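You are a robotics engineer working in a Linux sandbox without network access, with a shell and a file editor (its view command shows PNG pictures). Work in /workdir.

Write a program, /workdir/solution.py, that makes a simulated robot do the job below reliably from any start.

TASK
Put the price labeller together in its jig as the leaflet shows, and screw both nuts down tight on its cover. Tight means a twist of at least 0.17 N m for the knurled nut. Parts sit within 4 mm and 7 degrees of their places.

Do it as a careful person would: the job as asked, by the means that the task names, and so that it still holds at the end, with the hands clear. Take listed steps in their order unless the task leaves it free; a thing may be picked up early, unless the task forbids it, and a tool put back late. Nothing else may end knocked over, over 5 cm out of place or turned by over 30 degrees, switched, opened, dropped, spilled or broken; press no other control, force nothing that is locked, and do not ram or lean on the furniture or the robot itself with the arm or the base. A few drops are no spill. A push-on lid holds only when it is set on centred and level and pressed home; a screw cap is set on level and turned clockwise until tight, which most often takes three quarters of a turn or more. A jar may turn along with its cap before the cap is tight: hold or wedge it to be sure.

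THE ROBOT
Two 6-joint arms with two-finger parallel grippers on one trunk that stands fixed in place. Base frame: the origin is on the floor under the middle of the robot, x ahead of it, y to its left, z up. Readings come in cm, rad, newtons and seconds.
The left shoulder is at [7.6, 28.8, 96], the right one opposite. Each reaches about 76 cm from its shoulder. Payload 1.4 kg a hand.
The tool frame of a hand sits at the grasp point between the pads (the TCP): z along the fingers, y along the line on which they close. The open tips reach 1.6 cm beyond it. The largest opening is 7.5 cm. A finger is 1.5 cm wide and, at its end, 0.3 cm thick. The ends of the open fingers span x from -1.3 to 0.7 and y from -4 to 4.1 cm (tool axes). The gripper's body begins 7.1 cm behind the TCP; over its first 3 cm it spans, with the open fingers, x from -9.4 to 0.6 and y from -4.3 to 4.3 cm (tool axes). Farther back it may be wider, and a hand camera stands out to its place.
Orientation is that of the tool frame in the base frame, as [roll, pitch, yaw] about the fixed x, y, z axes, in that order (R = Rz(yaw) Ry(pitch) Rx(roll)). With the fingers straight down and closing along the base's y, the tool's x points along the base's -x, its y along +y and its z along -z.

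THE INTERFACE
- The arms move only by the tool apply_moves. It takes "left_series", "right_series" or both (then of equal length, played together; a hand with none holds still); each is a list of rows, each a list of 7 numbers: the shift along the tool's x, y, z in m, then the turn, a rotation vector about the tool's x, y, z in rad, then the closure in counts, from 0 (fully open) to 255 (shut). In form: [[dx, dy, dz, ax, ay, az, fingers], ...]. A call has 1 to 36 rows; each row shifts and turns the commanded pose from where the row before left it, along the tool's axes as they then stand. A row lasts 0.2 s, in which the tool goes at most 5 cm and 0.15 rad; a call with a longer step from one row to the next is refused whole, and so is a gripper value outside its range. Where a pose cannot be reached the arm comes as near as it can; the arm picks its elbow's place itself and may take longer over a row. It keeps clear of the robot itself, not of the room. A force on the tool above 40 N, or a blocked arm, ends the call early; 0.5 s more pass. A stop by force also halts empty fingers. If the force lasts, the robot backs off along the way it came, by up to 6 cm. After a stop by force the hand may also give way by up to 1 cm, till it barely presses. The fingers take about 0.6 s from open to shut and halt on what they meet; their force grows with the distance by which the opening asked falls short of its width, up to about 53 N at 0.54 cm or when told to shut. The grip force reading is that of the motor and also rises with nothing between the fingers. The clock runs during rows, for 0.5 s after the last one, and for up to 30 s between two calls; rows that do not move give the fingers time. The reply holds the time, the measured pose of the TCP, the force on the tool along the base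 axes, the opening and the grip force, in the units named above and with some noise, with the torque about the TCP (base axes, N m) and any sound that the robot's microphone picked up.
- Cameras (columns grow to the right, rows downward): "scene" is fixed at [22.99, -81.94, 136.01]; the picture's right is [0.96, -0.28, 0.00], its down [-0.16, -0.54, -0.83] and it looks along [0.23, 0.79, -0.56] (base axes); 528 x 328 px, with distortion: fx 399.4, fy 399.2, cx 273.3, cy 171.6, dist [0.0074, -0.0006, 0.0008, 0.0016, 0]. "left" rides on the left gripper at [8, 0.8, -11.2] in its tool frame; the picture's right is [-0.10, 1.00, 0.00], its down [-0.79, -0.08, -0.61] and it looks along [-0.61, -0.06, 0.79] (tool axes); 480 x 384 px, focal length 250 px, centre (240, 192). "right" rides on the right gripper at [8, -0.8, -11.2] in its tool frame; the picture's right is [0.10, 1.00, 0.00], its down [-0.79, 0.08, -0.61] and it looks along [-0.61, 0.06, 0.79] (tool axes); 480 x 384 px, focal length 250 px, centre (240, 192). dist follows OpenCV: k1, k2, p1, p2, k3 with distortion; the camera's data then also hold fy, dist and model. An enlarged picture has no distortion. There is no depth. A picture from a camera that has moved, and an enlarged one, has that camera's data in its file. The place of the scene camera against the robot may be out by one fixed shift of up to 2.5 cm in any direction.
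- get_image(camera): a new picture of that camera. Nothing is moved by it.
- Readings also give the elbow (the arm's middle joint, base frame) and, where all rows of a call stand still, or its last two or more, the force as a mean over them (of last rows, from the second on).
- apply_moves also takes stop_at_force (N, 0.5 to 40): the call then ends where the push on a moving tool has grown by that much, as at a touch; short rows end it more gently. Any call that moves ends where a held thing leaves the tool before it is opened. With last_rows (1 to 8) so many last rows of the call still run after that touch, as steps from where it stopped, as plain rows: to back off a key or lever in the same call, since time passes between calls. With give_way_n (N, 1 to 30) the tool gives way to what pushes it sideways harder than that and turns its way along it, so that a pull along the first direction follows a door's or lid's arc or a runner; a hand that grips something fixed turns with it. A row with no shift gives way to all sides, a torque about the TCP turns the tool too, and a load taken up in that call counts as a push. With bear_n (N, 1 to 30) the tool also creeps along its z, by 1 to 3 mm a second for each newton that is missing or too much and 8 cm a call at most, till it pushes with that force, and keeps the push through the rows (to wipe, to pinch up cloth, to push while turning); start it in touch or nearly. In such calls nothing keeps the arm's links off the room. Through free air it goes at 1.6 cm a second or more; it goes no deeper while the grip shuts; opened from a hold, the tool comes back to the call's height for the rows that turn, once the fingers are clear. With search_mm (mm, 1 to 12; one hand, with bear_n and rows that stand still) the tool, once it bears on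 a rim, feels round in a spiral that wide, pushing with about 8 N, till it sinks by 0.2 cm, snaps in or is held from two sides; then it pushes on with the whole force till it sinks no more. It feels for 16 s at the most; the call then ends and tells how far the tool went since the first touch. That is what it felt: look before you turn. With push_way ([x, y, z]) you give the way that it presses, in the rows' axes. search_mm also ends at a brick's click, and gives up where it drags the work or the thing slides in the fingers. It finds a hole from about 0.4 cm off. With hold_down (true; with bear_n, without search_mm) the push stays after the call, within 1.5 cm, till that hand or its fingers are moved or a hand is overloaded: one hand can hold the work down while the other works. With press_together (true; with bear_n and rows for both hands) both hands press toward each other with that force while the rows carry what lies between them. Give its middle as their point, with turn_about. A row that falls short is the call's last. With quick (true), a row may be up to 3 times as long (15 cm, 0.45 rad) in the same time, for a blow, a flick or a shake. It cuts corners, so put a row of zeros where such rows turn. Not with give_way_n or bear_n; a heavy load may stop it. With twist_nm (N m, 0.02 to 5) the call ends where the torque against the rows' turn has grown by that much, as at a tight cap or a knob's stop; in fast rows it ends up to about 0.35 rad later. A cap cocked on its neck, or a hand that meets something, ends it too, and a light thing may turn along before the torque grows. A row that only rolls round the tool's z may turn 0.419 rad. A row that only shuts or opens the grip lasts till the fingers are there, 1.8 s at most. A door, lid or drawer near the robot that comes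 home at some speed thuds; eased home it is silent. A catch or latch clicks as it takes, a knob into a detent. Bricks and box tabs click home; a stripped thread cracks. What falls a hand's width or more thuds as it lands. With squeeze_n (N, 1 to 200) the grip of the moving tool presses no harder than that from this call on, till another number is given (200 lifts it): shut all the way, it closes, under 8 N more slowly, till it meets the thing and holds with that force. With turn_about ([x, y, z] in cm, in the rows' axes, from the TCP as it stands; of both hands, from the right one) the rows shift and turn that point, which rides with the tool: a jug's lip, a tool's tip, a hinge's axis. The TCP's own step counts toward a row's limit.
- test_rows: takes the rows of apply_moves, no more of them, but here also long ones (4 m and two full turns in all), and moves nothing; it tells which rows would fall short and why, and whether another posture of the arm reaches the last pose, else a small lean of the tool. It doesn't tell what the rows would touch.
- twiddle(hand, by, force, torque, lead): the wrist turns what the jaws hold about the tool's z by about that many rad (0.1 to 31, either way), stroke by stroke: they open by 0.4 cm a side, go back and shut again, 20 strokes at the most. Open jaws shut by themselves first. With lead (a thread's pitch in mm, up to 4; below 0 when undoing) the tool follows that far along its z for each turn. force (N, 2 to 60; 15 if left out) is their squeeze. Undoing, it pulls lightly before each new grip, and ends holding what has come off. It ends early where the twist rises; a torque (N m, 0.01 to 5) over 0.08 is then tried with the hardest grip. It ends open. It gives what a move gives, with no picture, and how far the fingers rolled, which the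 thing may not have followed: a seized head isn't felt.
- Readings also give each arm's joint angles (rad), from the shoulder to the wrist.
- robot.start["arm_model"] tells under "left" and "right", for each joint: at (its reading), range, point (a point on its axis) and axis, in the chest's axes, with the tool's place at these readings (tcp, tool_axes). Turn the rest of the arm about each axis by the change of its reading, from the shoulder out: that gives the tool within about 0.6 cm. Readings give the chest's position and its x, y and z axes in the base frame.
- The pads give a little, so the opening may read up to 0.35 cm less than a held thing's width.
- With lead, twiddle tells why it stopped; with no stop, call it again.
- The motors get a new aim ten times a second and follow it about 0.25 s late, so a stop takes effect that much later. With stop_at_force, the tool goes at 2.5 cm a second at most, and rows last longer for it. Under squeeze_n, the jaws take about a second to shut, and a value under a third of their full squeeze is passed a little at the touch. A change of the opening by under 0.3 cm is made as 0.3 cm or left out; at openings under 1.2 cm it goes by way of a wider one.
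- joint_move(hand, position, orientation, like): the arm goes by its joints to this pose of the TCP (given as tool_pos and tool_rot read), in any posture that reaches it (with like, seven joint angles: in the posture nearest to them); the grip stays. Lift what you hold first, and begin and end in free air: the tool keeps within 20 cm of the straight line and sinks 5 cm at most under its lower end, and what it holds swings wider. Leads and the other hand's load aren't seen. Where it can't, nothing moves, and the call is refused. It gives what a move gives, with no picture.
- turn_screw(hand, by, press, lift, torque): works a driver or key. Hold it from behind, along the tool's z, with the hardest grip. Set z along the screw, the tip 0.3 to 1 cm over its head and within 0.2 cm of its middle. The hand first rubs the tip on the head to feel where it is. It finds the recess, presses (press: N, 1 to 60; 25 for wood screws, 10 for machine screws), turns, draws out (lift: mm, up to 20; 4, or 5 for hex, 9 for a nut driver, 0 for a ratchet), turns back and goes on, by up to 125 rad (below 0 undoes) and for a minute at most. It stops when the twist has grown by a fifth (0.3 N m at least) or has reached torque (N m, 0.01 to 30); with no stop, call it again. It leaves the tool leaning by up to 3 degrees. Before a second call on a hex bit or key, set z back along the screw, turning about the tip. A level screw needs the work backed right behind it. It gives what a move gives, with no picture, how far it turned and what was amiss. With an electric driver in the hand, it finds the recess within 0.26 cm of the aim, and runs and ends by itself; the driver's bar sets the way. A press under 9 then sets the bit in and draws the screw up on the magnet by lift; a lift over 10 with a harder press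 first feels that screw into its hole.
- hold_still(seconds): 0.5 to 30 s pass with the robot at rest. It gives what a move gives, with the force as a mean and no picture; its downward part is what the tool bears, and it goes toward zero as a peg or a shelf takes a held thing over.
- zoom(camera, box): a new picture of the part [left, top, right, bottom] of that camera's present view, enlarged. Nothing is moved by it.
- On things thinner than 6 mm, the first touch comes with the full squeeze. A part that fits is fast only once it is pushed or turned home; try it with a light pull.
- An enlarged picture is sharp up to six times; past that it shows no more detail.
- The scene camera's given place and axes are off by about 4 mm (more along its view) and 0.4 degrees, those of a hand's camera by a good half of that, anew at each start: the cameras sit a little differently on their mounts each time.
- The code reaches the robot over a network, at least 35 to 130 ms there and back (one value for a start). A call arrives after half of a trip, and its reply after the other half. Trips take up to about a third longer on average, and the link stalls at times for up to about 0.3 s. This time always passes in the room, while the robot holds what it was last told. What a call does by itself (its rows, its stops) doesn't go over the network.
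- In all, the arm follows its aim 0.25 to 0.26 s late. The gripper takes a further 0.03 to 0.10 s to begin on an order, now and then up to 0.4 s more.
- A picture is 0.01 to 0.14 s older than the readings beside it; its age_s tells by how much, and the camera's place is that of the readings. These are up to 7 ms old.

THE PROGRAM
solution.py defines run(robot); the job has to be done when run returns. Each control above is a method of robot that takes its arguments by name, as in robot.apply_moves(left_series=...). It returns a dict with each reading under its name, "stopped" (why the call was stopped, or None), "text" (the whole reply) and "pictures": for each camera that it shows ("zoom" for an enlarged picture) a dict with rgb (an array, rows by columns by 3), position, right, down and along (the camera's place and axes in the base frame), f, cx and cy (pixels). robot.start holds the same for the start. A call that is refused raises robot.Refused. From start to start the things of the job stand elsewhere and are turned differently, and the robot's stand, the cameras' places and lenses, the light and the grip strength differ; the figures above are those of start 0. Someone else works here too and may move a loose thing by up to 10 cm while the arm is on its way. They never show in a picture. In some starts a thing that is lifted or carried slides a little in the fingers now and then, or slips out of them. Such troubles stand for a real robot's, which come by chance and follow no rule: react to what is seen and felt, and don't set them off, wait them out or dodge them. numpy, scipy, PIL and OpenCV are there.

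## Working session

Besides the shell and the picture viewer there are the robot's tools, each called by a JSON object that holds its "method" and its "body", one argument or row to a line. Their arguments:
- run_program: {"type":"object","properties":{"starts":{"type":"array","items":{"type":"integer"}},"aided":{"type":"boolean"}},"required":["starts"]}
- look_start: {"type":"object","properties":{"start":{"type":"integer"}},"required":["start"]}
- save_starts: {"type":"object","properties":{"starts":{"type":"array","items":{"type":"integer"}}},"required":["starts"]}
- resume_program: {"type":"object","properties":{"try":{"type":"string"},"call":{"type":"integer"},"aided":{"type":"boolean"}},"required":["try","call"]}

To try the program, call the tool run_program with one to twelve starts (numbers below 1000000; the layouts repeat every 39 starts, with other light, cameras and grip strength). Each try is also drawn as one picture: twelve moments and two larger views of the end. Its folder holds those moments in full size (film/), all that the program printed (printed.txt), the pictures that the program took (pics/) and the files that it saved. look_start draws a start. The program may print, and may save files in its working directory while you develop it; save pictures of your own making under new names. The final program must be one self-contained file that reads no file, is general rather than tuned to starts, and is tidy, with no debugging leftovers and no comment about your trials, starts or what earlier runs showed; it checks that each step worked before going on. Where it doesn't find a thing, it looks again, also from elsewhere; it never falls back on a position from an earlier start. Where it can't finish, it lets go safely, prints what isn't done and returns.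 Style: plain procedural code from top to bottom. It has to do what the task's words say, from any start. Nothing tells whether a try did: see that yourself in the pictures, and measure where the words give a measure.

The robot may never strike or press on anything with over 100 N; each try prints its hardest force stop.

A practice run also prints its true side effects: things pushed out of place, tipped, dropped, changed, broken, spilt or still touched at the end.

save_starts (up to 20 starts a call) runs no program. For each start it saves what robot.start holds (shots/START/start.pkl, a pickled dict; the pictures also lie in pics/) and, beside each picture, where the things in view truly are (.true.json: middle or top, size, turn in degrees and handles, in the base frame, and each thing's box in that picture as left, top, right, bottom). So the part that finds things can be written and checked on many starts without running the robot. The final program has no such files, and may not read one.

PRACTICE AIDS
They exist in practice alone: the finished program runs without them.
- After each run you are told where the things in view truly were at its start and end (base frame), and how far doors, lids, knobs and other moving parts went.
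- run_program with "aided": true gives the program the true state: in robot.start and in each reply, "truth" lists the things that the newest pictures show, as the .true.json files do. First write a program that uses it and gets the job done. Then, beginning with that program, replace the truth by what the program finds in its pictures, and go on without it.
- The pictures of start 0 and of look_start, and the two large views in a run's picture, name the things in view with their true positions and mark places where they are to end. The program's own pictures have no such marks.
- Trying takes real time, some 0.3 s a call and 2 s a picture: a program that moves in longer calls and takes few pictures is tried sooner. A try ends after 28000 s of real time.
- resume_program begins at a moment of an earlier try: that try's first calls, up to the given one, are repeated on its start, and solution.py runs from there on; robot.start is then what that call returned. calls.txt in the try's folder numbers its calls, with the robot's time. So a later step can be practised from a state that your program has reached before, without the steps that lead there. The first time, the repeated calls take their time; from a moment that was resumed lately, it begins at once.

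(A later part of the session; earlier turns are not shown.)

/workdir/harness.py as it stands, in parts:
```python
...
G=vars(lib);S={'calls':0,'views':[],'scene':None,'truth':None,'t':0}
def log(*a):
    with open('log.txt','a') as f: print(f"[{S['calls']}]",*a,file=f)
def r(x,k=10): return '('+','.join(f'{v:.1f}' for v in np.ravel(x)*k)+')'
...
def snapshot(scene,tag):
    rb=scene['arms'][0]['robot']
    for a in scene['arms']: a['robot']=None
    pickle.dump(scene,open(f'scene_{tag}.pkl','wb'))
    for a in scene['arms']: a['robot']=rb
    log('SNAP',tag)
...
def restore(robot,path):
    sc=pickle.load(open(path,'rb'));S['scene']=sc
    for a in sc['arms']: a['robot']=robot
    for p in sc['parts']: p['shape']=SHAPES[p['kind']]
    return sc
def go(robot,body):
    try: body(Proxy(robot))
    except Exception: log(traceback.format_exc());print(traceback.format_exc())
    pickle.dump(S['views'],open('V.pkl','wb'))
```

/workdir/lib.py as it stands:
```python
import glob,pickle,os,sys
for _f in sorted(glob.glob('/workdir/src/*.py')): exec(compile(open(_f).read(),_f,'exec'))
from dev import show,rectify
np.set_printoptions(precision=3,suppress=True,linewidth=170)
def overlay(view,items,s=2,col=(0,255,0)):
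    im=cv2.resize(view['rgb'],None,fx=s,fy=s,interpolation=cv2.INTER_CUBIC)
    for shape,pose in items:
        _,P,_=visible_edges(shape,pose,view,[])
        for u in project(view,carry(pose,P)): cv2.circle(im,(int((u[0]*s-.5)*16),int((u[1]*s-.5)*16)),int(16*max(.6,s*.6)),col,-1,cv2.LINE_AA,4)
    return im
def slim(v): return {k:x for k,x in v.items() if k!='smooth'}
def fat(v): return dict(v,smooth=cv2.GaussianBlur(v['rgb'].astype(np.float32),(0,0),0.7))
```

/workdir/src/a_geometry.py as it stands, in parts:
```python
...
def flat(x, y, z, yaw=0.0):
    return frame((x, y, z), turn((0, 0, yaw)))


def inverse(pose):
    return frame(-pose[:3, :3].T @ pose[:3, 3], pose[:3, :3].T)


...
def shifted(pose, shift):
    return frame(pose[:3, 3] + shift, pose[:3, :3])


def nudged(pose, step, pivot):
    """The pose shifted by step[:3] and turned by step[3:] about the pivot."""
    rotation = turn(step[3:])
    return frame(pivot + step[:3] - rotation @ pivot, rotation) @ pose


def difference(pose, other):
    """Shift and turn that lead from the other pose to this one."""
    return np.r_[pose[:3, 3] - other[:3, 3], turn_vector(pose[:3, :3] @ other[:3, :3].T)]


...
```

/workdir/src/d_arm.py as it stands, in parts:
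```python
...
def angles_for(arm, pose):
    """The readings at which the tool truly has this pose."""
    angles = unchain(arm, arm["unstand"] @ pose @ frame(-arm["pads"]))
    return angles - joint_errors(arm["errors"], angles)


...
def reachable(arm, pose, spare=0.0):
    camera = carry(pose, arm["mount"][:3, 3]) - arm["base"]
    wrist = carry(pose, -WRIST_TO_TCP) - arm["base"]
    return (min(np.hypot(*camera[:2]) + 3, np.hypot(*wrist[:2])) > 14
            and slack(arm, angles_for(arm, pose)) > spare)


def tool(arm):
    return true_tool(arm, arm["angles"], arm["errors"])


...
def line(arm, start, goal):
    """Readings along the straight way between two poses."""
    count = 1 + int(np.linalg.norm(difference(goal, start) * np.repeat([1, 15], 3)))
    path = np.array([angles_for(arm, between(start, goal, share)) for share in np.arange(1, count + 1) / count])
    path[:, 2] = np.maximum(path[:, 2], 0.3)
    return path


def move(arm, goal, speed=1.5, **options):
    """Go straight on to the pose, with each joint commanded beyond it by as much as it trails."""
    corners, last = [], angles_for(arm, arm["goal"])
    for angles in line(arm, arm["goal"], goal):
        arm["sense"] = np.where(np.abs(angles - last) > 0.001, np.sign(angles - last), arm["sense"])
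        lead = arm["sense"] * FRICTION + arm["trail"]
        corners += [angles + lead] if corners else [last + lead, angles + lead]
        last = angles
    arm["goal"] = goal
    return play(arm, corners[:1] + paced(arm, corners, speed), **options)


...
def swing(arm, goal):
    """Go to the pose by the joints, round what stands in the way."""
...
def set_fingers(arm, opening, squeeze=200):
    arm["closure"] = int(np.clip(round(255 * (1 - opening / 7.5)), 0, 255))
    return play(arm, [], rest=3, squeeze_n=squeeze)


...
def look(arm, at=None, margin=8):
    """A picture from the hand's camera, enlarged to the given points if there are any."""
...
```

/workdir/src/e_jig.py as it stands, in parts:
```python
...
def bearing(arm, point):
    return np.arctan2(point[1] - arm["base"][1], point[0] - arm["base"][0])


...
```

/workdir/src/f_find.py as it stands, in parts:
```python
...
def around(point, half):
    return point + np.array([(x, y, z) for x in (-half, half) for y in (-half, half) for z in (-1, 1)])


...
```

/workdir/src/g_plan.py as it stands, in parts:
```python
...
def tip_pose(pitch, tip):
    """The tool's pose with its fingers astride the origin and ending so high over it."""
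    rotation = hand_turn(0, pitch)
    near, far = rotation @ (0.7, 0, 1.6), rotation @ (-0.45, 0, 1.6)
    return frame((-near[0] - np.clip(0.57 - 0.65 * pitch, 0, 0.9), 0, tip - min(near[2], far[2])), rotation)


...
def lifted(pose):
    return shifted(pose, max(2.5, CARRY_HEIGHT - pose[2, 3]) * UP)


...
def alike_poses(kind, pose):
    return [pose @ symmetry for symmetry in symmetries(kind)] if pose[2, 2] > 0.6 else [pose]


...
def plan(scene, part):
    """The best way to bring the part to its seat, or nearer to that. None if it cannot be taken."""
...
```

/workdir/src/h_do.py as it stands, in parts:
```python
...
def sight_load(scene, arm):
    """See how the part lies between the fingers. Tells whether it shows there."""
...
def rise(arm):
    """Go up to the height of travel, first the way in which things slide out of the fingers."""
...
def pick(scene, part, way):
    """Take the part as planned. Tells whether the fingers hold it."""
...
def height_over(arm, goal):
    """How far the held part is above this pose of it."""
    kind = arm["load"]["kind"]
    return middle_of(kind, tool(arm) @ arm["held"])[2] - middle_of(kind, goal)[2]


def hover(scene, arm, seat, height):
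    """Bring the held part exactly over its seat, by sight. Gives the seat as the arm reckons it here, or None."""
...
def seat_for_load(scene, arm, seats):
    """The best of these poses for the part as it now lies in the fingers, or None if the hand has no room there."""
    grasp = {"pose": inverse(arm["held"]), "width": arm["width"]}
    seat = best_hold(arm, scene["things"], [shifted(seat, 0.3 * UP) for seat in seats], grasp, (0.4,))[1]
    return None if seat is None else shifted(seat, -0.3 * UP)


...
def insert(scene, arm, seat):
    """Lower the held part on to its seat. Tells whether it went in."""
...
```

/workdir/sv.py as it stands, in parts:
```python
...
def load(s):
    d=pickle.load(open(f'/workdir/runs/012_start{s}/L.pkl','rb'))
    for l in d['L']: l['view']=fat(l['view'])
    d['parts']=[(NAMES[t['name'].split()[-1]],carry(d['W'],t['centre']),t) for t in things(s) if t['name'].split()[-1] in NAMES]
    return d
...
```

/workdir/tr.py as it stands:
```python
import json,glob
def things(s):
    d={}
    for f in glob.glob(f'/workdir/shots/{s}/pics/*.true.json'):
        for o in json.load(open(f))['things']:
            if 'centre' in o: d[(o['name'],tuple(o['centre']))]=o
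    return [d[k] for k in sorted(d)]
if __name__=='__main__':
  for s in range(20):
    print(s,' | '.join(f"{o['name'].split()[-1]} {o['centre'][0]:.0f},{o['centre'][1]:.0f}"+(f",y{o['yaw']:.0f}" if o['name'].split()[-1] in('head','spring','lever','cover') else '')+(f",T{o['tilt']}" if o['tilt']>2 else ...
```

```bash
cd /workdir; cat src/g_plan.py src/h_do.py; cat vv.py
```

```text
# ---------------------------------------------------------------- choosing how to take a part and where to bring it

# The block that the fingers take (its pose in the part and its half sizes), heights for the fingertips over its
# underside, the squeeze in N, and how high over its seat the part first meets what guides it.
HANDLING = {kind: dict(zip(("block", "half", "tips", "squeeze", "entry"), values)) for kind, values in {
    "print head": (flat(0, 0, 0.8), (1.77, 1.175, 0.77), (0.8, 0.4), 20, 0.64),
    "ink roller": (flat(0, 0, 1.0), (0.75, 0.75, 1.0), (0.6, 0.9, 1.2), 12, 2.16),
    "feed wheel": (flat(0, 0, 1.0), (1.28, 1.28, 1.0), (0.6, 0.9, 1.2), 20, 2.16),
    "lever": (flat(-0.33, -4.98, 0.98, -0.094), (0.55, 6.0, 0.97), (0.5, 0.95), 30, 2.16),
    "spring": (flat(0, 0, 0.6), (0.6, 2.0, 0.6), (0.2,), 15, 0.78),
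    "label roll": (flat(0, 0, 1.09), (2.8, 2.8, 1.09), (0.7, 1.1, 1.5), 15, 1.98),
    "cover": (flat(1.62, 1.69, 1.87), (2.5, 2.5, 0.63), (0.22,), 45, 2.2),
    "nut": (flat(0, 0, 0.6), (1.18, 1.18, 0.6), (0.28,), 20, 0.96)}.items()}
CARRY_HEIGHT = TABLE + 9.3


def tip_pose(pitch, tip):
    """The tool's pose with its fingers astride the origin and ending so high over it."""
    rotation = hand_turn(0, pitch)
    near, far = rotation @ (0.7, 0, 1.6), rotation @ (-0.45, 0, 1.6)
    return frame((-near[0] - np.clip(0.57 - 0.65 * pitch, 0, 0.9), 0, tip - min(near[2], far[2])), rotation)


def grasps(kind, pose):
    """Ways to hold the part from above as it lies: the tool's pose in the part's frame, the width held, a cost."""
    block, half = HANDLING[kind]["block"], HANDLING[kind]["half"]
    axes, found = np.eye(3), []
    for k, up in [(k, sign * axes[k]) for k in range(3) for sign in (1, -1)]:
        if (pose @ block)[2, :3] @ up < 0.6 or half[k] > 3:
            continue
        standing = up[2] > 0
        closing = [sign * axes[j] for j in range(3) for sign in (1, -1) if j != k and half[j] < 3]
        if kind in ROUND or kind == "cover":
            closing = [axes[1]] if standing else [axes[1], -axes[1]]
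        for across in closing:
            hold = block @ frame(-half[k] * up, np.c_[np.cross(across, up), across, up])
            for rank, tip in enumerate(HANDLING[kind]["tips"] if standing else (half[k] - 0.45, half[k] - 0.28)):
                found += [{"pose": hold @ tip_pose(pitch, tip), "width": 2 * abs(across @ half), "standing": standing,
                           "cost": 0.12 * rank} for pitch in np.radians(np.arange(-28, 60, 7))]
    return found


@functools.lru_cache(maxsize=None)
def symmetries(kind):
    """Moves of a part in its own frame that leave it as it was."""
    if kind in ROUND:
        return [flat(0, 0, 0, yaw) for yaw in np.radians(np.arange(0, 360, 10))]
    if kind == "spring":
        return [spun(kind, (0, roll, 0)) @ flat(0, 0, 0, yaw) for roll in (0, 0.2, -0.2, 0.4, -0.4) for yaw in (0, np.pi)]
    return [np.eye(4)]


def on_boss(grasp):
    """The cover's round boss can be held from any side."""
    boss = HANDLING["cover"]["block"]
    return [dict(grasp, pose=boss @ flat(0, 0, 0, yaw) @ inverse(boss) @ grasp["pose"])
            for yaw in np.radians(np.arange(0, 360, 10))]


def lifted(pose):
    return shifted(pose, max(2.5, CARRY_HEIGHT - pose[2, 3]) * UP)


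def strain(arm, pose):
    """How awkward a pose is for the arm, with the way up from it; infinite where it is out of reach."""
    if pose[2, 2] > -0.25 or not reachable(arm, pose, 0.06) or not reachable(arm, lifted(pose), 0.03):
        return np.inf
    angles = angles_for(arm, pose)
    return (0.7 * abs(np.arcsin(pose[2, 0]) + 0.12) + abs(pose[2, 1]) + 0.1 * abs(angles[5]) + 0.2 * abs(angles[4])
            + 1.2 * max(0.0, 1.05 - angles[2]) + 2 * max(0.0, 0.2 - slack(arm, angles)))


def way_in(pose):
    """The steepest direction in which a part slides between the fingers."""
    return unit(UP - pose[2, 1] * pose[:3, 1])


def crowding(things, pose, opening):
    """How tight it is for the hand at and over this pose; infinite where it would touch something."""
    hand = hand_shape(round(opening, 1))
    gap = room(things, hand, pose)
    for rise in (1.2, 3.5, 7.0):
        if gap > 0.09:
            gap = min(gap, room(things, hand, shifted(pose, rise * way_in(pose))))
    return 2.5 * max(0.0, 0.45 - gap) if gap > 0.09 else np.inf


def best_hold(arm, things, poses, grasp, margins, limit=np.inf):
    """Of the part's poses, the one at which this grasp costs least: (cost, pose, opening of the fingers)."""
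    best = (limit, None, None)
    costs = [strain(arm, pose @ grasp["pose"]) for pose in poses]
    for k in np.argsort(costs):
        for rank, margin in enumerate(margins):
            if costs[k] + 0.5 * rank < best[0]:
                cost = costs[k] + 0.5 * rank + crowding(things, poses[k] @ grasp["pose"], grasp["width"] + margin)
                if cost < best[0]:
                    best = (cost, poses[k], grasp["width"] + margin)
    return best if best[1] is not None else (np.inf, None, None)


def alike_poses(kind, pose):
    return [pose @ symmetry for symmetry in symmetries(kind)] if pose[2, 2] > 0.6 else [pose]


def holds_at(scene, part, pose, picking):
    """Every way for either arm to hold the part at this pose, the cheapest first."""
    kind = part["kind"]
    things = scene["things"] if picking else others(scene["things"], part)
    choices = grasps(kind, pose)
    if kind == "cover":
        choices = [turned for grasp in choices for turned in on_boss(grasp)]
    found = []
    for arm in scene["arms"]:
        for grasp in choices:
            cost, at, opening = best_hold(arm, things, alike_poses(kind, pose), grasp, (1.2, 0.7) if picking else (0.6,))
            if at is not None:
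                if kind == "spring" and not picking:
                    cost += 4 * max(0.0, -np.arcsin(grasp["pose"][2, 0]) - 0.3)
                found.append({"arm": arm, "grasp": grasp, "pose": at,
                              "opening": opening, "cost": cost + grasp["cost"]})
    return sorted(found, key=lambda hold: hold["cost"])


def set_down_turns(kind, pose):
    """Orientations in which to put a part down so that it comes to lie better: (cost, as held, as it settles)."""
    if lean(pose) < 0.9:
        return [(0.0, np.eye(3), np.eye(3))]
    axes = [unit(np.cross(pose[:3, 2], UP))]
    if lean(pose) > 2.2:
        axes = [sign * pose[:3, k] for k in (0, 1) for sign in (1, -1)]
    turns = []
    for axis in axes:
        whole = lean(pose) if lean(pose) < 2.2 else lean(pose) - np.pi / 2
        turns += [(2 * short, turn(axis * (whole - short)) @ pose[:3, :3], turn(axis * whole) @ pose[:3, :3])
                  for short in (0.0, 0.15, 0.28, 0.4)]
    return turns


def laid(things, kind, spot, rotation, gap):
    """The pose in which a part turned this way hangs so far over the spot."""
    pose = frame(rotation=rotation)
    lowest = carry(pose, SHAPES[kind]["points"])[:, 2].min()
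    return shifted(pose, np.r_[spot[:2] - middle_of(kind, pose)[:2], support(things, spot) + gap - lowest])


def free_spots(scene, part, arms, count):
    """Places with room for the part that suit these arms, some way apart."""
    things, size = others(scene["things"], part), min(size_of(part["kind"]), 4.0)
    spots = [carry(scene["jig"], (x, y, 0)) for x in np.arange(-20, 14, 2.0) for y in np.arange(-38, 39, 2.0)]
    spots.sort(key=lambda spot: sum(abs(np.linalg.norm((spot - arm["base"])[:2]) - 38) for arm in arms)
               + 0.1 * np.linalg.norm(spot - part["pose"][:3, 3]))
    pad, chosen = box_shape(-size - 1, size + 1, -size - 1, size + 1, 0, 0.6), []
    for spot in spots:
        level = {support(things, corner) for corner in around(spot, size + 1)}
        if (len(level) == 1 and spot[0] > 25 and all(np.linalg.norm(spot - other) > 5 for other in chosen)
                and room(things, pad, flat(*spot[:2], level.pop() + 0.3)) > 0.2):
            chosen.append(spot)
            if len(chosen) == count:
                break
    return chosen


def varied(holds, count):
    """The cheapest holds, with no two of them nearly the same."""
    chosen = []
    for hold in holds:
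        if len(chosen) < count and all(
                np.linalg.norm(difference(hold["grasp"]["pose"], other["grasp"]["pose"])[3:]) > 0.2 for other in chosen):
            chosen.append(hold)
    return chosen


def plan_halfway(scene, part, picks, places):
    """The best way to put the part down where it can be taken better."""
    kind, things = part["kind"], others(scene["things"], part)
    best = {"cost": np.inf}
    lying = lean(part["pose"]) > 0.9
    for first in scene["arms"]:
        takes = varied([hold for hold in picks if hold["arm"] is first], 24 if lying else 6)
        for second in scene["arms"]:
            gives = varied([hold for hold in places if hold["arm"] is second], 5)
            for spot in free_spots(scene, part, (first, second), 5) if takes and (gives or not places) else []:
                for yaw in np.radians([0] if kind in ROUND and not lying else np.arange(0, 360, 20)):
                    for extra, held, settled in set_down_turns(kind, part["pose"]):
                        spin = turn(yaw * UP)
                        down, rest = laid(things, kind, spot, spin @ held, 0.1), laid(things, kind, spot, spin @ settled, 0)
                        best = cheaper_halfway(best, part, things, (down, rest, extra), takes, gives)
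    return best


def cheaper_halfway(best, part, things, stop, takes, gives):
    """The plan by way of this stop if it beats the best one so far, else that one."""
    kind, (down, rest, extra) = part["kind"], stop
    least = gives[0]["cost"] if gives else 0.0
    if takes[0]["cost"] + extra + least >= best["cost"] or room(things, part["shape"], shifted(rest, 0.7 * UP)) < 0.6:
        return best
    downs = alike_poses(kind, down) if lean(part["pose"]) < 0.9 else [shifted(down, k * UP) for k in (0, 0.5, 1)]
    first = (best["cost"] - extra - least, None, None)
    for take in takes:
        cost, at, _ = best_hold(take["arm"], things, downs, take["grasp"], (0.8,), first[0] - take["cost"])
        first = (cost + take["cost"], take, at) if at is not None else first
    if first[1] is None:
        return best
    second = 4.0
    for give in gives if lean(rest) < 0.9 else []:
        second = min(second, give["cost"] + best_hold(give["arm"], things, alike_poses(kind, upright(kind, rest)),
                                                      give["grasp"], (1.2,), second - give["cost"])[0])
    cost = first[0] + extra + second
    return dict(first[1], cost=cost, goal=first[2], seats=False) if cost < best["cost"] else best


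def plan(scene, part):
    """The best way to bring the part to its seat, or nearer to that. None if it cannot be taken."""
    picks = holds_at(scene, part, part["pose"], True)
    places = holds_at(scene, part, scene["jig"] @ part["seat"], False)
    best = {"cost": np.inf}
    for pick in picks:
        for place in places:
            same = pick["arm"] is place["arm"] and np.allclose(pick["grasp"]["pose"], place["grasp"]["pose"])
            if same and pick["cost"] + place["cost"] < best["cost"]:
                best = dict(pick, cost=pick["cost"] + place["cost"], goal=place["pose"], seats=True)
    if best["cost"] > 3.0 + 0.8 * part["stops"]:
        halfway = plan_halfway(scene, part, picks, places)
        best = halfway if halfway["cost"] + 0.3 + part["stops"] < best["cost"] else best
    return best if best["cost"] < np.inf else None

# ---------------------------------------------------------------- taking, carrying and placing

def sight_part(scene, arm, part, pose, spread, reach, axes=np.eye(3), pivot=None):
    """The part's pose from one new picture, or None if it does not show near the given one."""
    kind, blockers = part["kind"], blockers_of(scene, part)
    view = look(arm, carry(pose, part["shape"]["points"]), 10 + 12 * reach)
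    for wider in (1, 2.5):
        seen, score = fit_part(kind, pose, [view], wider * np.array(spread), wider * reach, blockers, axes, pivot)
        if kind == "spring" and abs(unit(pose[:3, 3] - view["pose"][:3, 3]) @ pose[:3, 1]) < 0.88:
            loosest = np.argmax(spread[3:])
            turns = np.linspace(-3, 3, 41)[:, None] * wider * spread[3 + loosest] * axes[:, loosest]
            sharper, regular = along_coils(seen, [view], turns)
            seen, score = (sharper, score + 0.2) if regular > 0.35 else (seen, score)
        if score > 0.55:
            return seen
    return None


def sight_load(scene, arm):
    """See how the part lies between the fingers. Tells whether it shows there."""
    pose, part = tool(arm), arm["load"]
    tilt = min(0.08, 0.4 / size_of(part["kind"]))
    spin = tilt if part["kind"] == "cover" else 0.015
    seen = sight_part(scene, arm, part, pose @ arm["held"], [0.15, 0.05, 0.15, spin, tilt, spin], 0.45, pose[:3, :3],
                      carry(pose, (0.1, 0, 1.2)))
    if seen is not None:
        arm["held"] = inverse(pose) @ seen
    return seen is not None


def holding(arm):
    return arm["load"] is not None and arm["width"] > 0.5


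def rise(arm):
    """Go up to the height of travel, first the way in which things slide out of the fingers."""
    if arm["goal"][2, 3] < CARRY_HEIGHT - 0.5:
        top = lifted(arm["goal"])
        if abs(arm["goal"][2, 1]) > 0.1:
            move(arm, shifted(arm["goal"], 2 * way_in(arm["goal"])))
        move(arm, top)


def pick(scene, part, way):
    """Take the part as planned. Tells whether the fingers hold it."""
    arm, grasp, kind = take_turn(scene, way["arm"]), way["grasp"], part["kind"]
    goal = way["pose"] @ grasp["pose"]
    over = (part["points"][:, 2].max() + 0.9 - carry(goal, (0.1, 0, 1.6))[2]) * way_in(goal)
    set_fingers(arm, way["opening"])
    if swing(arm, lifted(goal)) or approach(arm, shifted(goal, over)):
        return False
    tilt = min(0.03, 0.15 / size_of(kind))
    seen = sight_part(scene, arm, part, part["pose"], [0.25, 0.25, 0.12, tilt, tilt, 2 * tilt], 0.6)
    if seen is None or np.any(np.array(unlike(kind, seen, part["pose"])) > (0.9, 0.2)):
        return False
    goal = seen @ inverse(part["pose"]) @ goal
    if approach(arm, shifted(goal, over)) or not settle(arm, goal, 0.13, 4) and missed(arm, goal) > 0.3:
        return False
    off = (inverse(tool(arm)) @ goal)[:3, 3] * (1, 0, 1)
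    set_fingers(arm, 0, HANDLING[kind]["squeeze"])
    part["handled"] = True
    if abs(arm["width"] + 0.1 - grasp["width"]) > 0.4:
        set_fingers(arm, way["opening"])
        return False
    arm.update(load=part, held=frame(off) @ inverse(grasp["pose"]))
    note(scene, part, None)
    move(arm, lifted(arm["goal"]))
    return holding(arm)


def missed(arm, goal):
    return np.linalg.norm(tool(arm)[:3, 3] - goal[:3, 3])


def let_go(scene, arm, margin):
    """Open the fingers just clear of the part."""
    part = arm["load"]
    note(scene, part, upright(part["kind"], tool(arm) @ arm["held"]))
    arm["load"] = None
    set_fingers(arm, min(7.5, arm["width"] + 0.1 + margin))


def height_over(arm, goal):
    """How far the held part is above this pose of it."""
    kind = arm["load"]["kind"]
    return middle_of(kind, tool(arm) @ arm["held"])[2] - middle_of(kind, goal)[2]


def hover(scene, arm, seat, height):
    """Bring the held part exactly over its seat, by sight. Gives the seat as the arm reckons it here, or None."""
    goal = seat
    for extra in (0.5, 0.0, 0.0):
        aimed = goal @ inverse(arm["held"])
        if approach(arm, shifted(aimed, (height + extra) * UP)) or not holding(arm) or not sight_load(scene, arm):
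            return None
        if seat_for_load(scene, arm, [seat]) is None:
            return None
        load = placed(arm["load"]["shape"]["solids"], tool(arm) @ arm["held"])
        goal = sight_jig(scene, arm, load) @ inverse(scene["jig"]) @ seat
        if not extra and np.linalg.norm((goal @ inverse(arm["held"]) - aimed)[:3, 3]) < 0.08:
            break
    return None if approach(arm, shifted(goal @ inverse(arm["held"]), height * UP)) else goal


def seat_for_load(scene, arm, seats):
    """The best of these poses for the part as it now lies in the fingers, or None if the hand has no room there."""
    grasp = {"pose": inverse(arm["held"]), "width": arm["width"]}
    seat = best_hold(arm, scene["things"], [shifted(seat, 0.3 * UP) for seat in seats], grasp, (0.4,))[1]
    return None if seat is None else shifted(seat, -0.3 * UP)


def feel_round(arm, reach):
    """Keep pressing and rub the held part round in a widening spiral, so that it drops in where it can."""
    pose, share = arm["goal"], np.linspace(0, 1, 30)
    offsets = np.minimum(1.6 * share, 5 - 5 * share).clip(0, 1)[:, None] * np.c_[np.cos(19 * share), np.sin(19 * share), 0 * share]
    return play(arm, [angles_for(arm, shifted(pose, offset * reach)) + arm["trail"] for offset in offsets])


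def insert(scene, arm, seat):
    """Lower the held part on to its seat. Tells whether it went in."""
    kind = arm["load"]["kind"]
    entry = HANDLING[kind]["entry"]
    for attempt in range(4):
        goal = hover(scene, arm, seat, entry + 0.45)
        if goal is None:
            return False
        aimed = goal @ inverse(arm["held"])
        for height in (entry - 0.8, -0.3) if entry > 1 else (-0.3,):
            stopped = move(arm, shifted(aimed, height * UP), 0.5)
            if not stopped and height_over(arm, goal) > max(height, 0) + 0.36:
                stopped = feel_round(arm, np.array([0.3, 0.8, 0]) if kind == "spring" else 0.5)
            if stopped or height_over(arm, goal) > max(height, 0) + 0.42:
                break
        else:
            return holding(arm)
        move(arm, shifted(aimed, (entry + 1.2) * UP))
    return False


def set_down(arm, aimed):
    """Lower the held part to this pose of the tool."""
    rise(arm)
    if not swing(arm, lifted(aimed)) and not approach(arm, shifted(aimed, 1.0 * UP)):
        move(arm, aimed, 0.5)


def is_seated(scene, part):
    distance, angle = unlike(part["kind"], part["pose"], scene["jig"] @ part["seat"])
    return part["found"] and distance < 0.33 and angle < 0.09


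def locate(scene, part, pose):
    """Find the part again, at this pose if it is there."""
    return examine(scene, part, pose) or search(scene, part, middle_of(part["kind"], pose))


def bring(scene, part):
    """One go at the part: take it, and put it on its seat or down where it can be taken better."""
    way = plan(scene, part)
    if way is None:
        return
    arm = way["arm"]
    if pick(scene, part, way):
        back, seen = shifted(way["pose"] @ way["grasp"]["pose"], 0.1 * UP), sight_load(scene, arm)
        if not way["seats"]:
            part["stops"] += 1
            set_down(arm, way["goal"] @ inverse(arm["held"]) if seen else back)
        else:
            seat = seat_for_load(scene, arm, alike_poses(part["kind"], way["goal"])) if seen else None
            if seat is None or swing(arm, lifted(seat @ inverse(arm["held"]))) or not insert(scene, arm, seat):
                if holding(arm):
                    set_down(arm, back)
    if arm["load"] is not None:
        let_go(scene, arm, 0.6)
    rise(arm)


def assemble(scene, part):
    """Work on the part until it is seen on its seat."""
    for _ in range(8):
        if not part["found"] and not search(scene, part, scene["jig"][:3, 3]):
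            return False
        if is_seated(scene, part):
            return True
        bring(scene, part)
        locate(scene, part, part["pose"])
    return is_seated(scene, part)
"""vv.py [-s scale] [-n] run:start:call ... -> /tmp/a.png"""
from lib import *
from PIL import Image
_C={}
def V(run,s):
    if (run,s) not in _C: _C[run,s]=pickle.load(open(f'/workdir/runs/{int(run):03d}_start{s}/V.pkl','rb'))
    return _C[run,s]
def getv(run,s,c):
    e=min(V(run,s),key=lambda e:abs(e['call']-c));v=fat(e['view']);rgb=v['rgb']
    vv,u=np.mgrid[4:rgb.shape[0]:8,4:rgb.shape[1]:8];rays=np.c_[(np.c_[u.ravel(),vv.ravel()]-v['centre'])/v['f'],np.ones(u.size)]
    cov=hidden(carry(v['pose'],25*rays),v['pose'][:3,3],v['blockers'],grow=.25);v['free']=cv2.resize((~cov).reshape(u.shape).astype(np.float32),rgb.shape[1::-1])
    return e,v
if __name__=='__main__':
    A=sys.argv[1:];sc=.7;no=False;ims=[]
    if A[0]=='-s': sc=float(A[1]);A=A[2:]
    if A[0]=='-n': no=True;A=A[1:]
    for a in A:
        run,s,cs=a.split(':')
        for c in cs.split(','):
            e,v=getv(run,s,int(c))
            im=overlay(v,[] if no else [(CASE if f[0]=='case' else SHAPES[f[0]],f[1]) for f in e['fits']],sc)
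            im=cv2.resize(im,(int(480*sc),int(384*sc)));cv2.putText(im,f"{s}:{e['call']}",(3,14),0,.5,(255,255,0),1);ims.append(im)
    n=min(len(ims),int(1400/480/sc));ims+=[ims[0]*0]*(-len(ims)%n)
    Image.fromarray(np.vstack([np.hstack(ims[i:i+n]) for i in range(0,len(ims),n)])).save('/tmp/a.png')
```

```bash
cd /workdir; ls runs/014_start3; tail -12 runs/014_start3/calls.txt; head -5 runs/014_start3/calls.txt; tail -40 runs/014_start3/log.txt; python tr.py | head -30; cat lib.py
```

```text
V.pkl
calls.txt
film
film.png
log.txt
pics
printed.txt
scene_0.pkl
scene_1.pkl
scene_2.pkl
scene_3.pkl
scene_4.pkl
scene_5.pkl
scene_6.pkl
scene_7.pkl
solution.py
374 609.8 s apply_moves
375 611.1 s apply_moves
376 613.1 s apply_moves
377 614.7 s apply_moves
378 617.1 s apply_moves
379 617.1 s zoom
380 617.2 s zoom
381 620.7 s apply_moves
382 620.7 s zoom
383 620.8 s zoom
384 624.0 s apply_moves
385 627.8 s apply_moves
1 0.8 s joint_move
2 3.7 s apply_moves
3 4.5 s joint_move
4 7.3 s apply_moves
5 11.1 s apply_moves
[338]    jig 0.94 n618 (-0.3,0.2,-0.0) mrad(-0.1,1.5,-4.2)
[339]     approach (-0.7,-0.4,-0.6) rot (-1.4,-0.0,4.4)
[340]    sight roll 0.96 (0.2,0.0,-0.2) deg(0.0,0.1,-0.0)
[341]    jig 0.94 n607 (-0.5,0.6,0.0) mrad(-0.9,0.9,-4.5)
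[342]     approach (-0.7,-1.1,0.8) rot (-2.4,1.7,-2.8)
[343]     move z4.7 (-0.6,-0.2,0.4) F (-1.3,-0.4,0.0) w5.51
[344]     move z3.3 (-0.0,-0.2,3.5) F (3.3,2.0,2.2) w5.51
[344]   insert True
[346]     move z9.3 (2.2,1.2,0.2) F (-0.2,-0.9,-0.3) w6.19
[350]    jig 0.92 n586 (0.2,0.0,0.4) mrad(1.7,-0.1,-2.0)
[353]    jig 0.94 n770 (-0.3,1.1,-0.2) mrad(0.9,-0.2,-1.0)
[353]   identify label roll 0.93 (1.7,1.7,2.7) y48 T0
[353] DONE roll (0.7,0.1,-0.2) t=575
[353] SNAP 6
[353] PLAN cover right cost 1.1 pitch 21 open 6.2 seat q (-0.2,0.7,1.7,0.5,-0.3,-0.9) (0.5,1.0,1.0,0.7,-0.0,-0.0)
[356]     approach (1.6,0.3,0.0) rot (1.9,0.8,5.3)
[357]    sight cover 0.91 (0.6,-0.6,0.7) deg(0.1,0.2,-0.1)
[358]     approach (-1.6,1.4,-0.4) rot (-3.2,-1.7,-1.9)
[359]     approach (-1.6,1.1,-0.2) rot (-1.8,2.0,-3.0)
[360]     approach (-1.7,1.0,-1.0) rot (0.1,2.9,0.9)
[361]     approach (-0.2,0.7,-1.0) rot (2.3,3.0,1.2)
[363]     move z9.3 (-1.1,-0.3,-1.9) F (1.2,0.6,-0.6) w4.86
[363]   pick cover True w 4.86/5.00
[364]    sight cover 0.89 (0.6,0.1,-0.4) deg(-0.1,-0.0,0.1)
[366]     approach (-2.0,-0.5,-5.6) rot (-8.4,8.6,1.4)
[367]    sight cover 0.89 (0.1,0.0,-0.3) deg(-0.0,0.2,0.1)
[368]    jig 0.89 n248 (-0.8,1.8,0.3) mrad(1.1,1.0,-0.4)
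[369]     approach (-0.5,-1.3,-0.9) rot (-4.9,2.5,-1.7)
[370]    sight cover 0.89 (-0.0,-0.0,0.1) deg(-0.0,-0.1,-0.0)
[371]    jig 0.89 n235 (-1.0,1.7,-0.1) mrad(0.7,0.9,-0.7)
[372]     approach (-1.2,0.4,-2.2) rot (-1.9,2.1,-1.8)
[373]     move z7.5 (-0.3,-0.6,2.6) F (0.4,-0.3,-0.9) w4.86
[374]     move z5.8 (0.2,0.4,5.1) F (1.9,1.7,2.0) w4.86
[374]   insert True
[376]     move z9.3 (1.6,1.4,7.2) F (-1.5,-1.6,-0.8) w5.54
[380]    jig 0.89 n262 (0.5,-0.5,1.1) mrad(-1.2,-1.3,-0.8)
[383]    jig 0.91 n322 (-0.2,0.5,0.0) mrad(2.4,-0.5,0.5)
[383]   identify cover 0.84 (0.3,0.1,4.4) y0 T0
[383] DONE cover (0.6,0.4,0.6) t=621
[383] SNAP 7
0 wheel 35,16 | roller 35,28 | nut 35,-4 | nut 66,-12 | roll 70,25,T12 | cover 54,-39,y1 | jig 56,-9 | head 55,26,y-90 | spring 36,4,y179 | lever 42,-6,y-68
1 wheel 48,40 | roller 74,30 | nut 61,-14 | nut 62,-22 | roll 30,35 | cover 47,-30,y-3 | head 52,33,y127 | spring 40,22,y0 | lever 50,19,y-6
2 wheel 72,21 | roller 66,28 | nut 42,-22 | nut 64,-32 | roll 56,26 | cover 48,-35,y166 | jig 56,-9 | head 49,18,y-1 | spring 45,-2,y135 | lever 40,20,y97
3 wheel 69,30 | roller 44,19 | nut 41,-24,T42 | nut 50,-21 | roll 39,16 | cover 48,-37,y180 | jig 51,-4 | head 51,23,y-167 | spring 35,29,y59 | lever 29,31,y100
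4 wheel 30,9 | roller 38,24 | nut 26,-13 | nut 43,-24 | roll 29,43,T12 | cover 36,-34,y2 | jig 41,1 | head 35,28,y119 | spring 55,28,y-94,T158 | lever 45,45,y1
5 wheel 36,21 | roller 37,4 | nut 40,-22 | nut 68,-26 | roll 44,22 | cover 53,-42,y0 | jig 56,-9 | head 52,16,y173 | spring 63,10,y86,T19 | lever 44,33,y-6,T90
6 wheel 25,4 | roller 52,-13 | nut 28,-20 | nut 51,-29 | roll 55,19,T11 | cover 38,-42,y4 | jig 41,-9 | head 42,20,y32 | spring 56,30,y64,T159 | lever 28,32,y-85,T7
7 wheel 48,37 | roller 41,12 | nut 38,-1 | nut 65,-19 | roll 61,43,T9 | cover 52,-31,y2 | jig 56,1 | head 56,30,y86 | spring 36,17,y58 | lever 37,30,y32,T7
8 wheel 45,31 | roller 38,17 | nut 32,-13 | nut 35,-50 | roll 55,33,T12 | cover 42,-42,y2 | jig 46,-9 | head 42,23,y-112 | spring 63,24,y120 | lever 31,-1,y-114
9 wheel 44,2 | roller 34,9 | nut 38,-8 | nut 53,-22 | roll 57,17 | cover 51,-35,y-6 | jig 56,-4 | head 55,26,y105 | spring 42,16,y-174 | lever 42,34,y10
10 wheel 74,24 | roller 42,1 | nut 37,-20 | nut 63,-23 | roll 66,41 | cover 48,-40,y-92 | jig 56,-4 | head 55,30,y-90 | spring 36,26,y-161 | lever 39,18,y178
11 wheel 51,21 | roller 31,18 | nut 36,-16 | nut 45,-23 | roll 68,35 | cover 43,-32,y0 | jig 46,1 | head 44,33,y19 | spring 60,26,y-74 | lever 26,37,y-101
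12 wheel 56,44 | roller 70,32 | nut 40,-3 | nut 54,-16 | roll 40,12 | cover 54,-33,y24 | jig 56,1 | head 49,33,y-178 | spring 36,39,y24 | lever 42,32,y-96
13 wheel 66,4 | roller 35,36 | nut 42,2 | nut 44,-15 | roll 43,37,T13 | cover 52,-36,y136 | jig 56,-4 | head 55,30,y-90 | spring 42,14,y84,T13 | lever 64,24,y-41
14 wheel 72,31 | roller 60,45 | nut 49,-21 | nut 64,-15 | roll 30,33 | cover 47,-34,y1 | jig 51,1 | head 52,32,y167 | spring 37,17,y-168 | lever 36,11,y-11
15 wheel 31,7 | roller 35,15 | nut 34,-25 | nut 35,-14 | roll 74,33 | cover 48,-33,y2 | jig 51,1 | head 48,36,y92 | spring 34,17,y-177,T86 | lever 44,26,y-73
16 wheel 23,7 | roller 38,36 | nut 30,-4 | nut 40,-22 | roll 71,40 | cover 42,-32,y6 | jig 46,1 | head 47,32,y95 | spring 60,26,y-103 | lever 24,34,y103
17 wheel 68,29 | roller 52,22 | nut 30,-12 | nut 56,-27 | roll 52,35 | cover 43,-37,y1 | jig 46,-4 | head 43,22,y24 | spring 26,34,y-84 | lever 34,38,y12
18 wheel 45,24 | roller 30,28 | nut 36,-18 | nut 36,3 | roll 54,45 | cover 43,-29,y172 | jig 51,1 | head 50,36,y-90 | spring 38,24,y51 | lever 75,28,y33
19 wheel 39,43 | roller 45,22 | nut 34,-18 | nut 57,-4 | roll 30,8 | cover 43,-29,y-3 | jig 46,1 | head 39,28,y-29 | spring 32,43,y163,T135 | lever 51,38,y-47
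import glob,pickle,os,sys
for _f in sorted(glob.glob('/workdir/src/*.py')): exec(compile(open(_f).read(),_f,'exec'))
from dev import show,rectify
np.set_printoptions(precision=3,suppress=True,linewidth=170)
def overlay(view,items,s=2,col=(0,255,0)):
    im=cv2.resize(view['rgb'],None,fx=s,fy=s,interpolation=cv2.INTER_CUBIC)
    for shape,pose in items:
        _,P,_=visible_edges(shape,pose,view,[])
        for u in project(view,carry(pose,P)): cv2.circle(im,(int((u[0]*s-.5)*16),int((u[1]*s-.5)*16)),int(16*max(.6,s*.6)),col,-1,cv2.LINE_AA,4)
    return im
def slim(v): return {k:x for k,x in v.items() if k!='smooth'}
def fat(v): return dict(v,smooth=cv2.GaussianBlur(v['rgb'].astype(np.float32),(0,0),0.7))
```

```bash
cd /workdir; export OMP_NUM_THREADS=1; cat > t20.py <<'E'
from lib import *
sc=pickle.load(open('runs/014_start3/scene_7.pkl','rb'))
for p in sc['parts']: p['shape']=SHAPES[p['kind']]
print([ (p['kind'],p['found']) for p in sc['parts']])
for p in sc['parts'][7:]: print(p['pose'])
for a in sc['arms']: print(a['base'],a['low'],a['high'],a['errors'][:6],a['errors'][10:13])
for jx,jy in((56,-9),(56,1),(51,-4),(46,-9),(41,1),(41,-9)):
  for k,(sx,sy) in enumerate(STUDS):
    arm=sc['arms'][k];c=np.array([jx+sx,jy+sy,74+4.3]);b=bearing(arm,c)
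    s=f'{jx},{jy} stud{k} r={np.linalg.norm((c-arm["base"])[:2]):.1f}'
    for pitch in(0,10,20,30,40,50,60):
        ys=np.arange(-180,181,5);ok=[reachable(arm,flat(*c,b+np.radians(y))@tip_pose(np.radians(pitch),.28),.06) for y in ys]
        lab,n=ndimage.label(ok);s+=f' | {pitch}:'+','.join(f'{ys[lab==i][0]}..{ys[lab==i][-1]}' for i in range(1,n+1))
    print(s)
E
python t20.py; python -c "
import json;d=json.load(open('shots/3/pics/000_scene.true.json')) if False else None
import glob;f=glob.glob('shots/3/**/*.true.json',recursive=True);print(f);print(json.dumps(json.load(open([x for x in f if 'scene' in x][0])))[:2500])"
```

```text
[('print head', True), ('ink roller', True), ('feed wheel', True), ('lever', True), ('spring', True), ('label roll', True), ('cover', True), ('nut', True), ('nut', True)]
[[ -0.694  -0.72    0.     48.651]
 [  0.72   -0.694  -0.    -21.204]
 [  0.     -0.      1.     74.   ]
 [  0.      0.      0.      1.   ]]
[[ -0.047   0.998   0.044  40.432]
 [ -0.727  -0.065   0.683 -24.647]
 [  0.685   0.      0.729  74.805]
 [  0.      0.      0.      1.   ]]
[ 5.99 29.99 95.99] [-1.6   -1.536  0.45  -1.536 -1.3   -2.009] [1.6   2.059 2.954 1.506 1.3   2.009] [-0.    -0.001  0.001  0.006 -0.034 -0.055] [-0.    -0.    -0.313]
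[  5.99 -30.01  95.99] [-1.6   -1.536  0.45  -1.536 -1.3   -2.009] [1.6   2.059 2.954 1.506 1.3   2.009] [-0.003 -0.     0.002  0.023  0.001  0.012] [-0.085 -0.245  0.163]
56,-9 stud0 r=60.7 | 0: | 10: | 20: | 30:-20..20 | 40:-45..45 | 50:-55..55 | 60:-60..60
56,-9 stud1 r=52.7 | 0:-115..-100,100..115 | 10: | 20:-80..80 | 30:-80..80 | 40:-80..80 | 50:-80..80 | 60:-75..75
56,1 stud0 r=56.7 | 0: | 10: | 20:-10..10 | 30:-55..55 | 40:-65..65 | 50:-70..70 | 60:-70..70
56,1 stud1 r=55.6 | 0: | 10: | 20:-35..35 | 30:-60..65 | 40:-70..70 | 50:-70..70 | 60:-70..70
51,-4 stud0 r=54.0 | 0:-115..-115 | 10: | 20:-65..65 | 30:-75..75 | 40:-75..75 | 50:-75..75 | 60:-75..75
51,-4 stud1 r=49.2 | 0:-115..-50,55..115 | 10:-110..110 | 20:-105..105 | 30:-100..100 | 40:-90..95 | 50:-85..85 | 60:-80..85
46,-9 stud0 r=52.1 | 0:-115..-90,90..110 | 10:-115..105 | 20:-90..90 | 30:-85..85 | 40:-85..85 | 50:-80..80 | 60:-80..80
46,-9 stud1 r=43.0 | 0:-115..115 | 10:-110..110 | 20:-105..105 | 30:-100..100 | 40:-95..95 | 50:-85..90 | 60:-80..80
41,1 stud0 r=42.8 | 0:-120..110 | 10:-115..105 | 20:-110..105 | 30:-105..95 | 40:-95..90 | 50:-90..85 | 60:-85..80
41,1 stud1 r=42.1 | 0:-115..115 | 10:-110..110 | 20:-105..105 | 30:-100..100 | 40:-95..95 | 50:-85..90 | 60:-80..80
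41,-9 stud0 r=47.9 | 0:-115..110 | 10:-115..105 | 20:-110..105 | 30:-105..100 | 40:-95..95 | 50:-90..85 | 60:-85..80
41,-9 stud1 r=38.2 | 0:-115..115 | 10:-110..110 | 20:-105..105 | 30:-100..100 | 40:-90..95 | 50:-85..85 | 60:-80..80
['shots/3/pics/000_scene.true.json', 'shots/3/pics/000_right.true.json', 'shots/3/pics/000_left.true.json']
{"time_s": 0.0, "things": [{"name": "label roll", "centre": [38.6, 16.1, 75.9], "size": [5.6, 5.6, 2.2], "yaw": 85.0, "tilt": 0, "foot_top_z": [74.8, 77.0], "box": [239, 213, 259, 234]}, {"name": "feed wheel", "centre": [69.0, 29.5, 75.0], "size": [2.6, 2.5, 2.0], "yaw": -59.0, "tilt": 0, "foot_top_z": [74.0, 76.0], "box": [139, 189, 149, 200]}, {"name": "ink roller", "centre": [43.9, 19.3, 75.8], "size": [1.5, 1.5, 2.0], "yaw": 87.0, "tilt": 0, "foot_top_z": [74.8, 76.8], "box": [225, 216, 231, 224]}, {"name": "print head", "centre": [50.8, 22.9, 75.9], "size": [2.4, 3.6, 2.2], "yaw": -167.0, "tilt": 0, "foot_top_z": [74.8, 77.0], "box": [195, 207, 209, 222]}, {"name": "return spring", "centre": [35.4, 28.8, 75.4], "size": [4.0, 1.2, 1.2], "yaw": 59.0, "tilt": 0, "foot_top_z": [74.8, 76.0], "box": [219, 259, 233, 267]}, {"name": "squeeze lever", "centre": [29.3, 30.8, 75.0], "size": [12.0, 2.5, 2.0], "yaw": 100.0, "tilt": 0, "foot_top_z": [74.0, 76.0], "box": [221, 264, 252, 303]}, {"name": "labeller cover", "centre": [47.7, -36.7, 76.1], "size": [23.9, 10.0, 2.6], "yaw": 180.0, "tilt": 0, "foot_top_z": [74.8, 77.4], "box": [302, 82, 368, 122]}, {"name": "knurled nut", "centre": [49.5, -20.7, 74.6], "size": [2.4, 2.3, 1.2], "yaw": 2.0, "tilt": 0, "foot_top_z": [74.0, 75.2], "box": [298, 126, 305, 134]}, {"name": "knurled nut", "centre": [41.3, -23.8, 75.2], "size": [2.4, 2.3, 1.2], "yaw": -64.0, "tilt": 42, "foot_top_z": [73.8, 76.7],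 "box": [322, 133, 331, 140]}, {"name": "labeller parts board", "centre": [48.5, 26.0, 75.2], "size": [20.0, 30.0, 2.4], "yaw": -90.0, "tilt": 0, "foot_top_z": [74.0, 76.4], "box": [139, 178, 262, 289]}, {"name": "labeller jig", "centre": [51.0, -4.0, 75.2], "size": [28.0, 14.0, 2.4], "yaw": -90.0, "tilt": 0, "foot_top_z": [74.0, 76.4], "box": [217, 126, 309, 201]}, {"name": "labeller case", "centre": [51.2, -3.9, 77.3], "size": [23.9, 10.0, 4.0], "yaw": -90.0, "tilt": 0, "foot_top_z": [75.3, 79.3], "box": [228, 128, 288, 181]}, {"name": "cover board", "centre": [47.6, -34.5, 74.8], "size": [20.0, 30.0, 1.6], "yaw": -93.0, "tilt": 0, "foot_top_z": [74.0, 75.6], "box": [279, 78, 382, 151]}]}
```

```bash
cd /workdir; python - <<'E'
import re
s=open('src/d_arm.py').read()
s=s.replace('''def move(arm, goal, speed=1.5, **options):
    """Go straight on to the pose, with each joint commanded beyond it by as much as it trails."""
    corners, last = [], angles_for(arm, arm["goal"])
    for angles in line(arm, arm["goal"], goal):
''','''def move(arm, goal, speed=1.5, via=(), **options):
    """Go straight on to the pose, with each joint commanded beyond it by as much as it trails."""
    corners, last, marks = [], angles_for(arm, arm["goal"]), [arm["goal"], *via, goal]
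    for angles in np.vstack([line(arm, *leg) for leg in zip(marks, marks[1:])]):
''')
open('src/d_arm.py','w').write(s)
E
cat > solution.py <<'E'
import sys; sys.path.insert(0,'/workdir')
from harness import *
def tr(tag):
    t=[(x['centre'],x['yaw'],x['tilt']) for x in S['truth'] if 'nut' in x['name']];log('TRUTH',tag,t)
def body(robot):
    sc=restore(robot,'/workdir/runs/014_start3/scene_7.pkl')
    part=sc['parts'][7];part['seat']=flat(*STUDS[1],RIM+1.245)
    way=lib.plan(sc,part);arm=way['arm']
    if not lib.pick(sc,part,way): return log('nopick')
    lib.sight_load(sc,arm)
    seat=seat_for_load(sc,arm,alike_poses('nut',way['goal']))
    swing(arm,lifted(seat@inverse(arm['held'])))
    goal=lib.hover(sc,arm,seat,1.45)
    aimed=goal@inverse(arm['held'])
    for h in (1.0,.8,.6,.4,.2,0):
        lib.move(arm,shifted(aimed,h*UP),.5);log('h',h,f'{height_over(arm,goal):.2f}')
    lib.look(arm,around(goal[:3,3],2));tr('on')
    sc['goal']=goal;sc['way']=None
    snapshot(sc,'n')
    centre=goal[:3,3]
    def at(a,h): return nudged(shifted(aimed,h*UP),np.r_[0,0,0,0,0,a],centre)
    h=height_over(arm,goal)-.25
    lib.move(arm,at(0,h),.5)
    def roll(a,b):
        G['move'](arm,at(b,h),2.0,via=[at(x,h) for x in np.linspace(a,b,8)[1:-1]]);log('   roll',b,'h',f'{height_over(arm,goal):.2f}','tq',r(arm['torque'],1000),'lag',r(difference(tool(arm),arm['goal'])[3:],1000),reachable(arm,at(b,h)))
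    roll(0,-.4);roll(-.4,-.8)
    lib.look(arm,around(goal[:3,3],2));tr('turned')
    set_fingers(arm,3.2)
    lib.look(arm,around(goal[:3,3],2));tr('open')
    for k in range(3):
        roll(-.8,.8);set_fingers(arm,0,12);log('w',arm['width'])
        roll(.8,0);roll(0,-.8);set_fingers(arm,3.2);lib.look(arm,around(goal[:3,3],2));tr('stroke')
    arm['load']=None;rise(arm)
def run(robot): go(robot,body)
E
```

```text
(no output)
```

{"method": "resume_program", "body": {
  "try": "014_start3",
  "call": 383,
  "aided": true
}}

```text
start 3: the program ran to its end; ended at 700 s after 49 calls; force stops 0; side effects: none; picture: runs/015_start3/film.png
truly, at the start (base frame, cm): label roll middle [38.6, 16.1, 75.9], turned 85.0 degrees; feed wheel middle [69.0, 29.5, 75.0], turned -59.0 degrees; ink roller middle [43.9, 19.3, 75.8], turned 87.0 degrees; print head middle [50.8, 22.9, 75.9], turned -167.0 degrees; return spring middle [35.4, 28.8, 75.4], turned 59.0 degrees; squeeze lever middle [29.3, 30.8, 75.0], turned 100.0 degrees; labeller cover middle [47.7, -36.7, 76.1], turned 180.0 degrees; knurled nut middle [49.5, -20.7, 74.6], turned 2.0 degrees; knurled nut middle [41.3, -23.8, 75.2], turned -64.0 degrees; labeller parts board middle [48.5, 26.0, 75.2], turned -90.0 degrees; labeller jig middle [51.0, -4.0, 75.2], turned -90.0 degrees; labeller case middle [51.2, -3.9, 77.3], turned -90.0 degrees; cover board middle [47.6, -34.5, 74.8], turned -93.0 degrees
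truly, at the end (base frame, cm): label roll middle [52.6, -2.2, 76.8], turned 41.0 degrees; ink roller middle [48.5, 5.4, 76.7], turned 85.0 degrees; return spring middle [52.5, -9.5, 77.3], turned -90.0 degrees; squeeze lever middle [47.5, -8.7, 76.7], turned -89.0 degrees; labeller cover middle [51.2, -4.0, 78.4], turned -90.0 degrees; knurled nut middle [52.5, -14.2, 79.5], turned -15.0 degrees; knurled nut middle [41.3, -23.8, 75.2], turned -64.0 degrees; labeller jig middle [51.0, -4.0, 75.2], turned -90.0 degrees; labeller case middle [51.2, -3.9, 77.3], turned -90.0 degrees; cover board middle [47.6, -34.5, 74.8], turned -93.0 degrees; labeller leaflet middle [78.7, -7.8, 87.3], turned -93.0 degrees; labeller parts board middle [48.5, 26.0, 75.2], turned -90.0 degrees; bleach ticket middle [53.6, 57.2, 77.1], turned -90.0 degrees; toilet cleaner ticket middle [58.4, 57.2, 77.1], turned -90.0 degrees; cistern block box middle [70.0, -53.0, 78.1], turned -96.0 degrees; bathroom cleaner ticket middle [53.6, 66.8, 77.1], turned -90.0 degrees
truly, parts that move: yellow display tray left inner wall turns from 90 (shut) to 0 (open) degrees: 0 at the start, 0 to 0 on the way, 0 at the end; yellow display tray left outer wall turns from 90 (shut) to 0 (open) degrees: 0 at the start, 0 to 0 on the way, 0 at the end; yellow display tray left back ear turns from 90 (shut) to 0 (open) degrees: 0 at the start, 0 to 0 on the way, 0 at the end
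```

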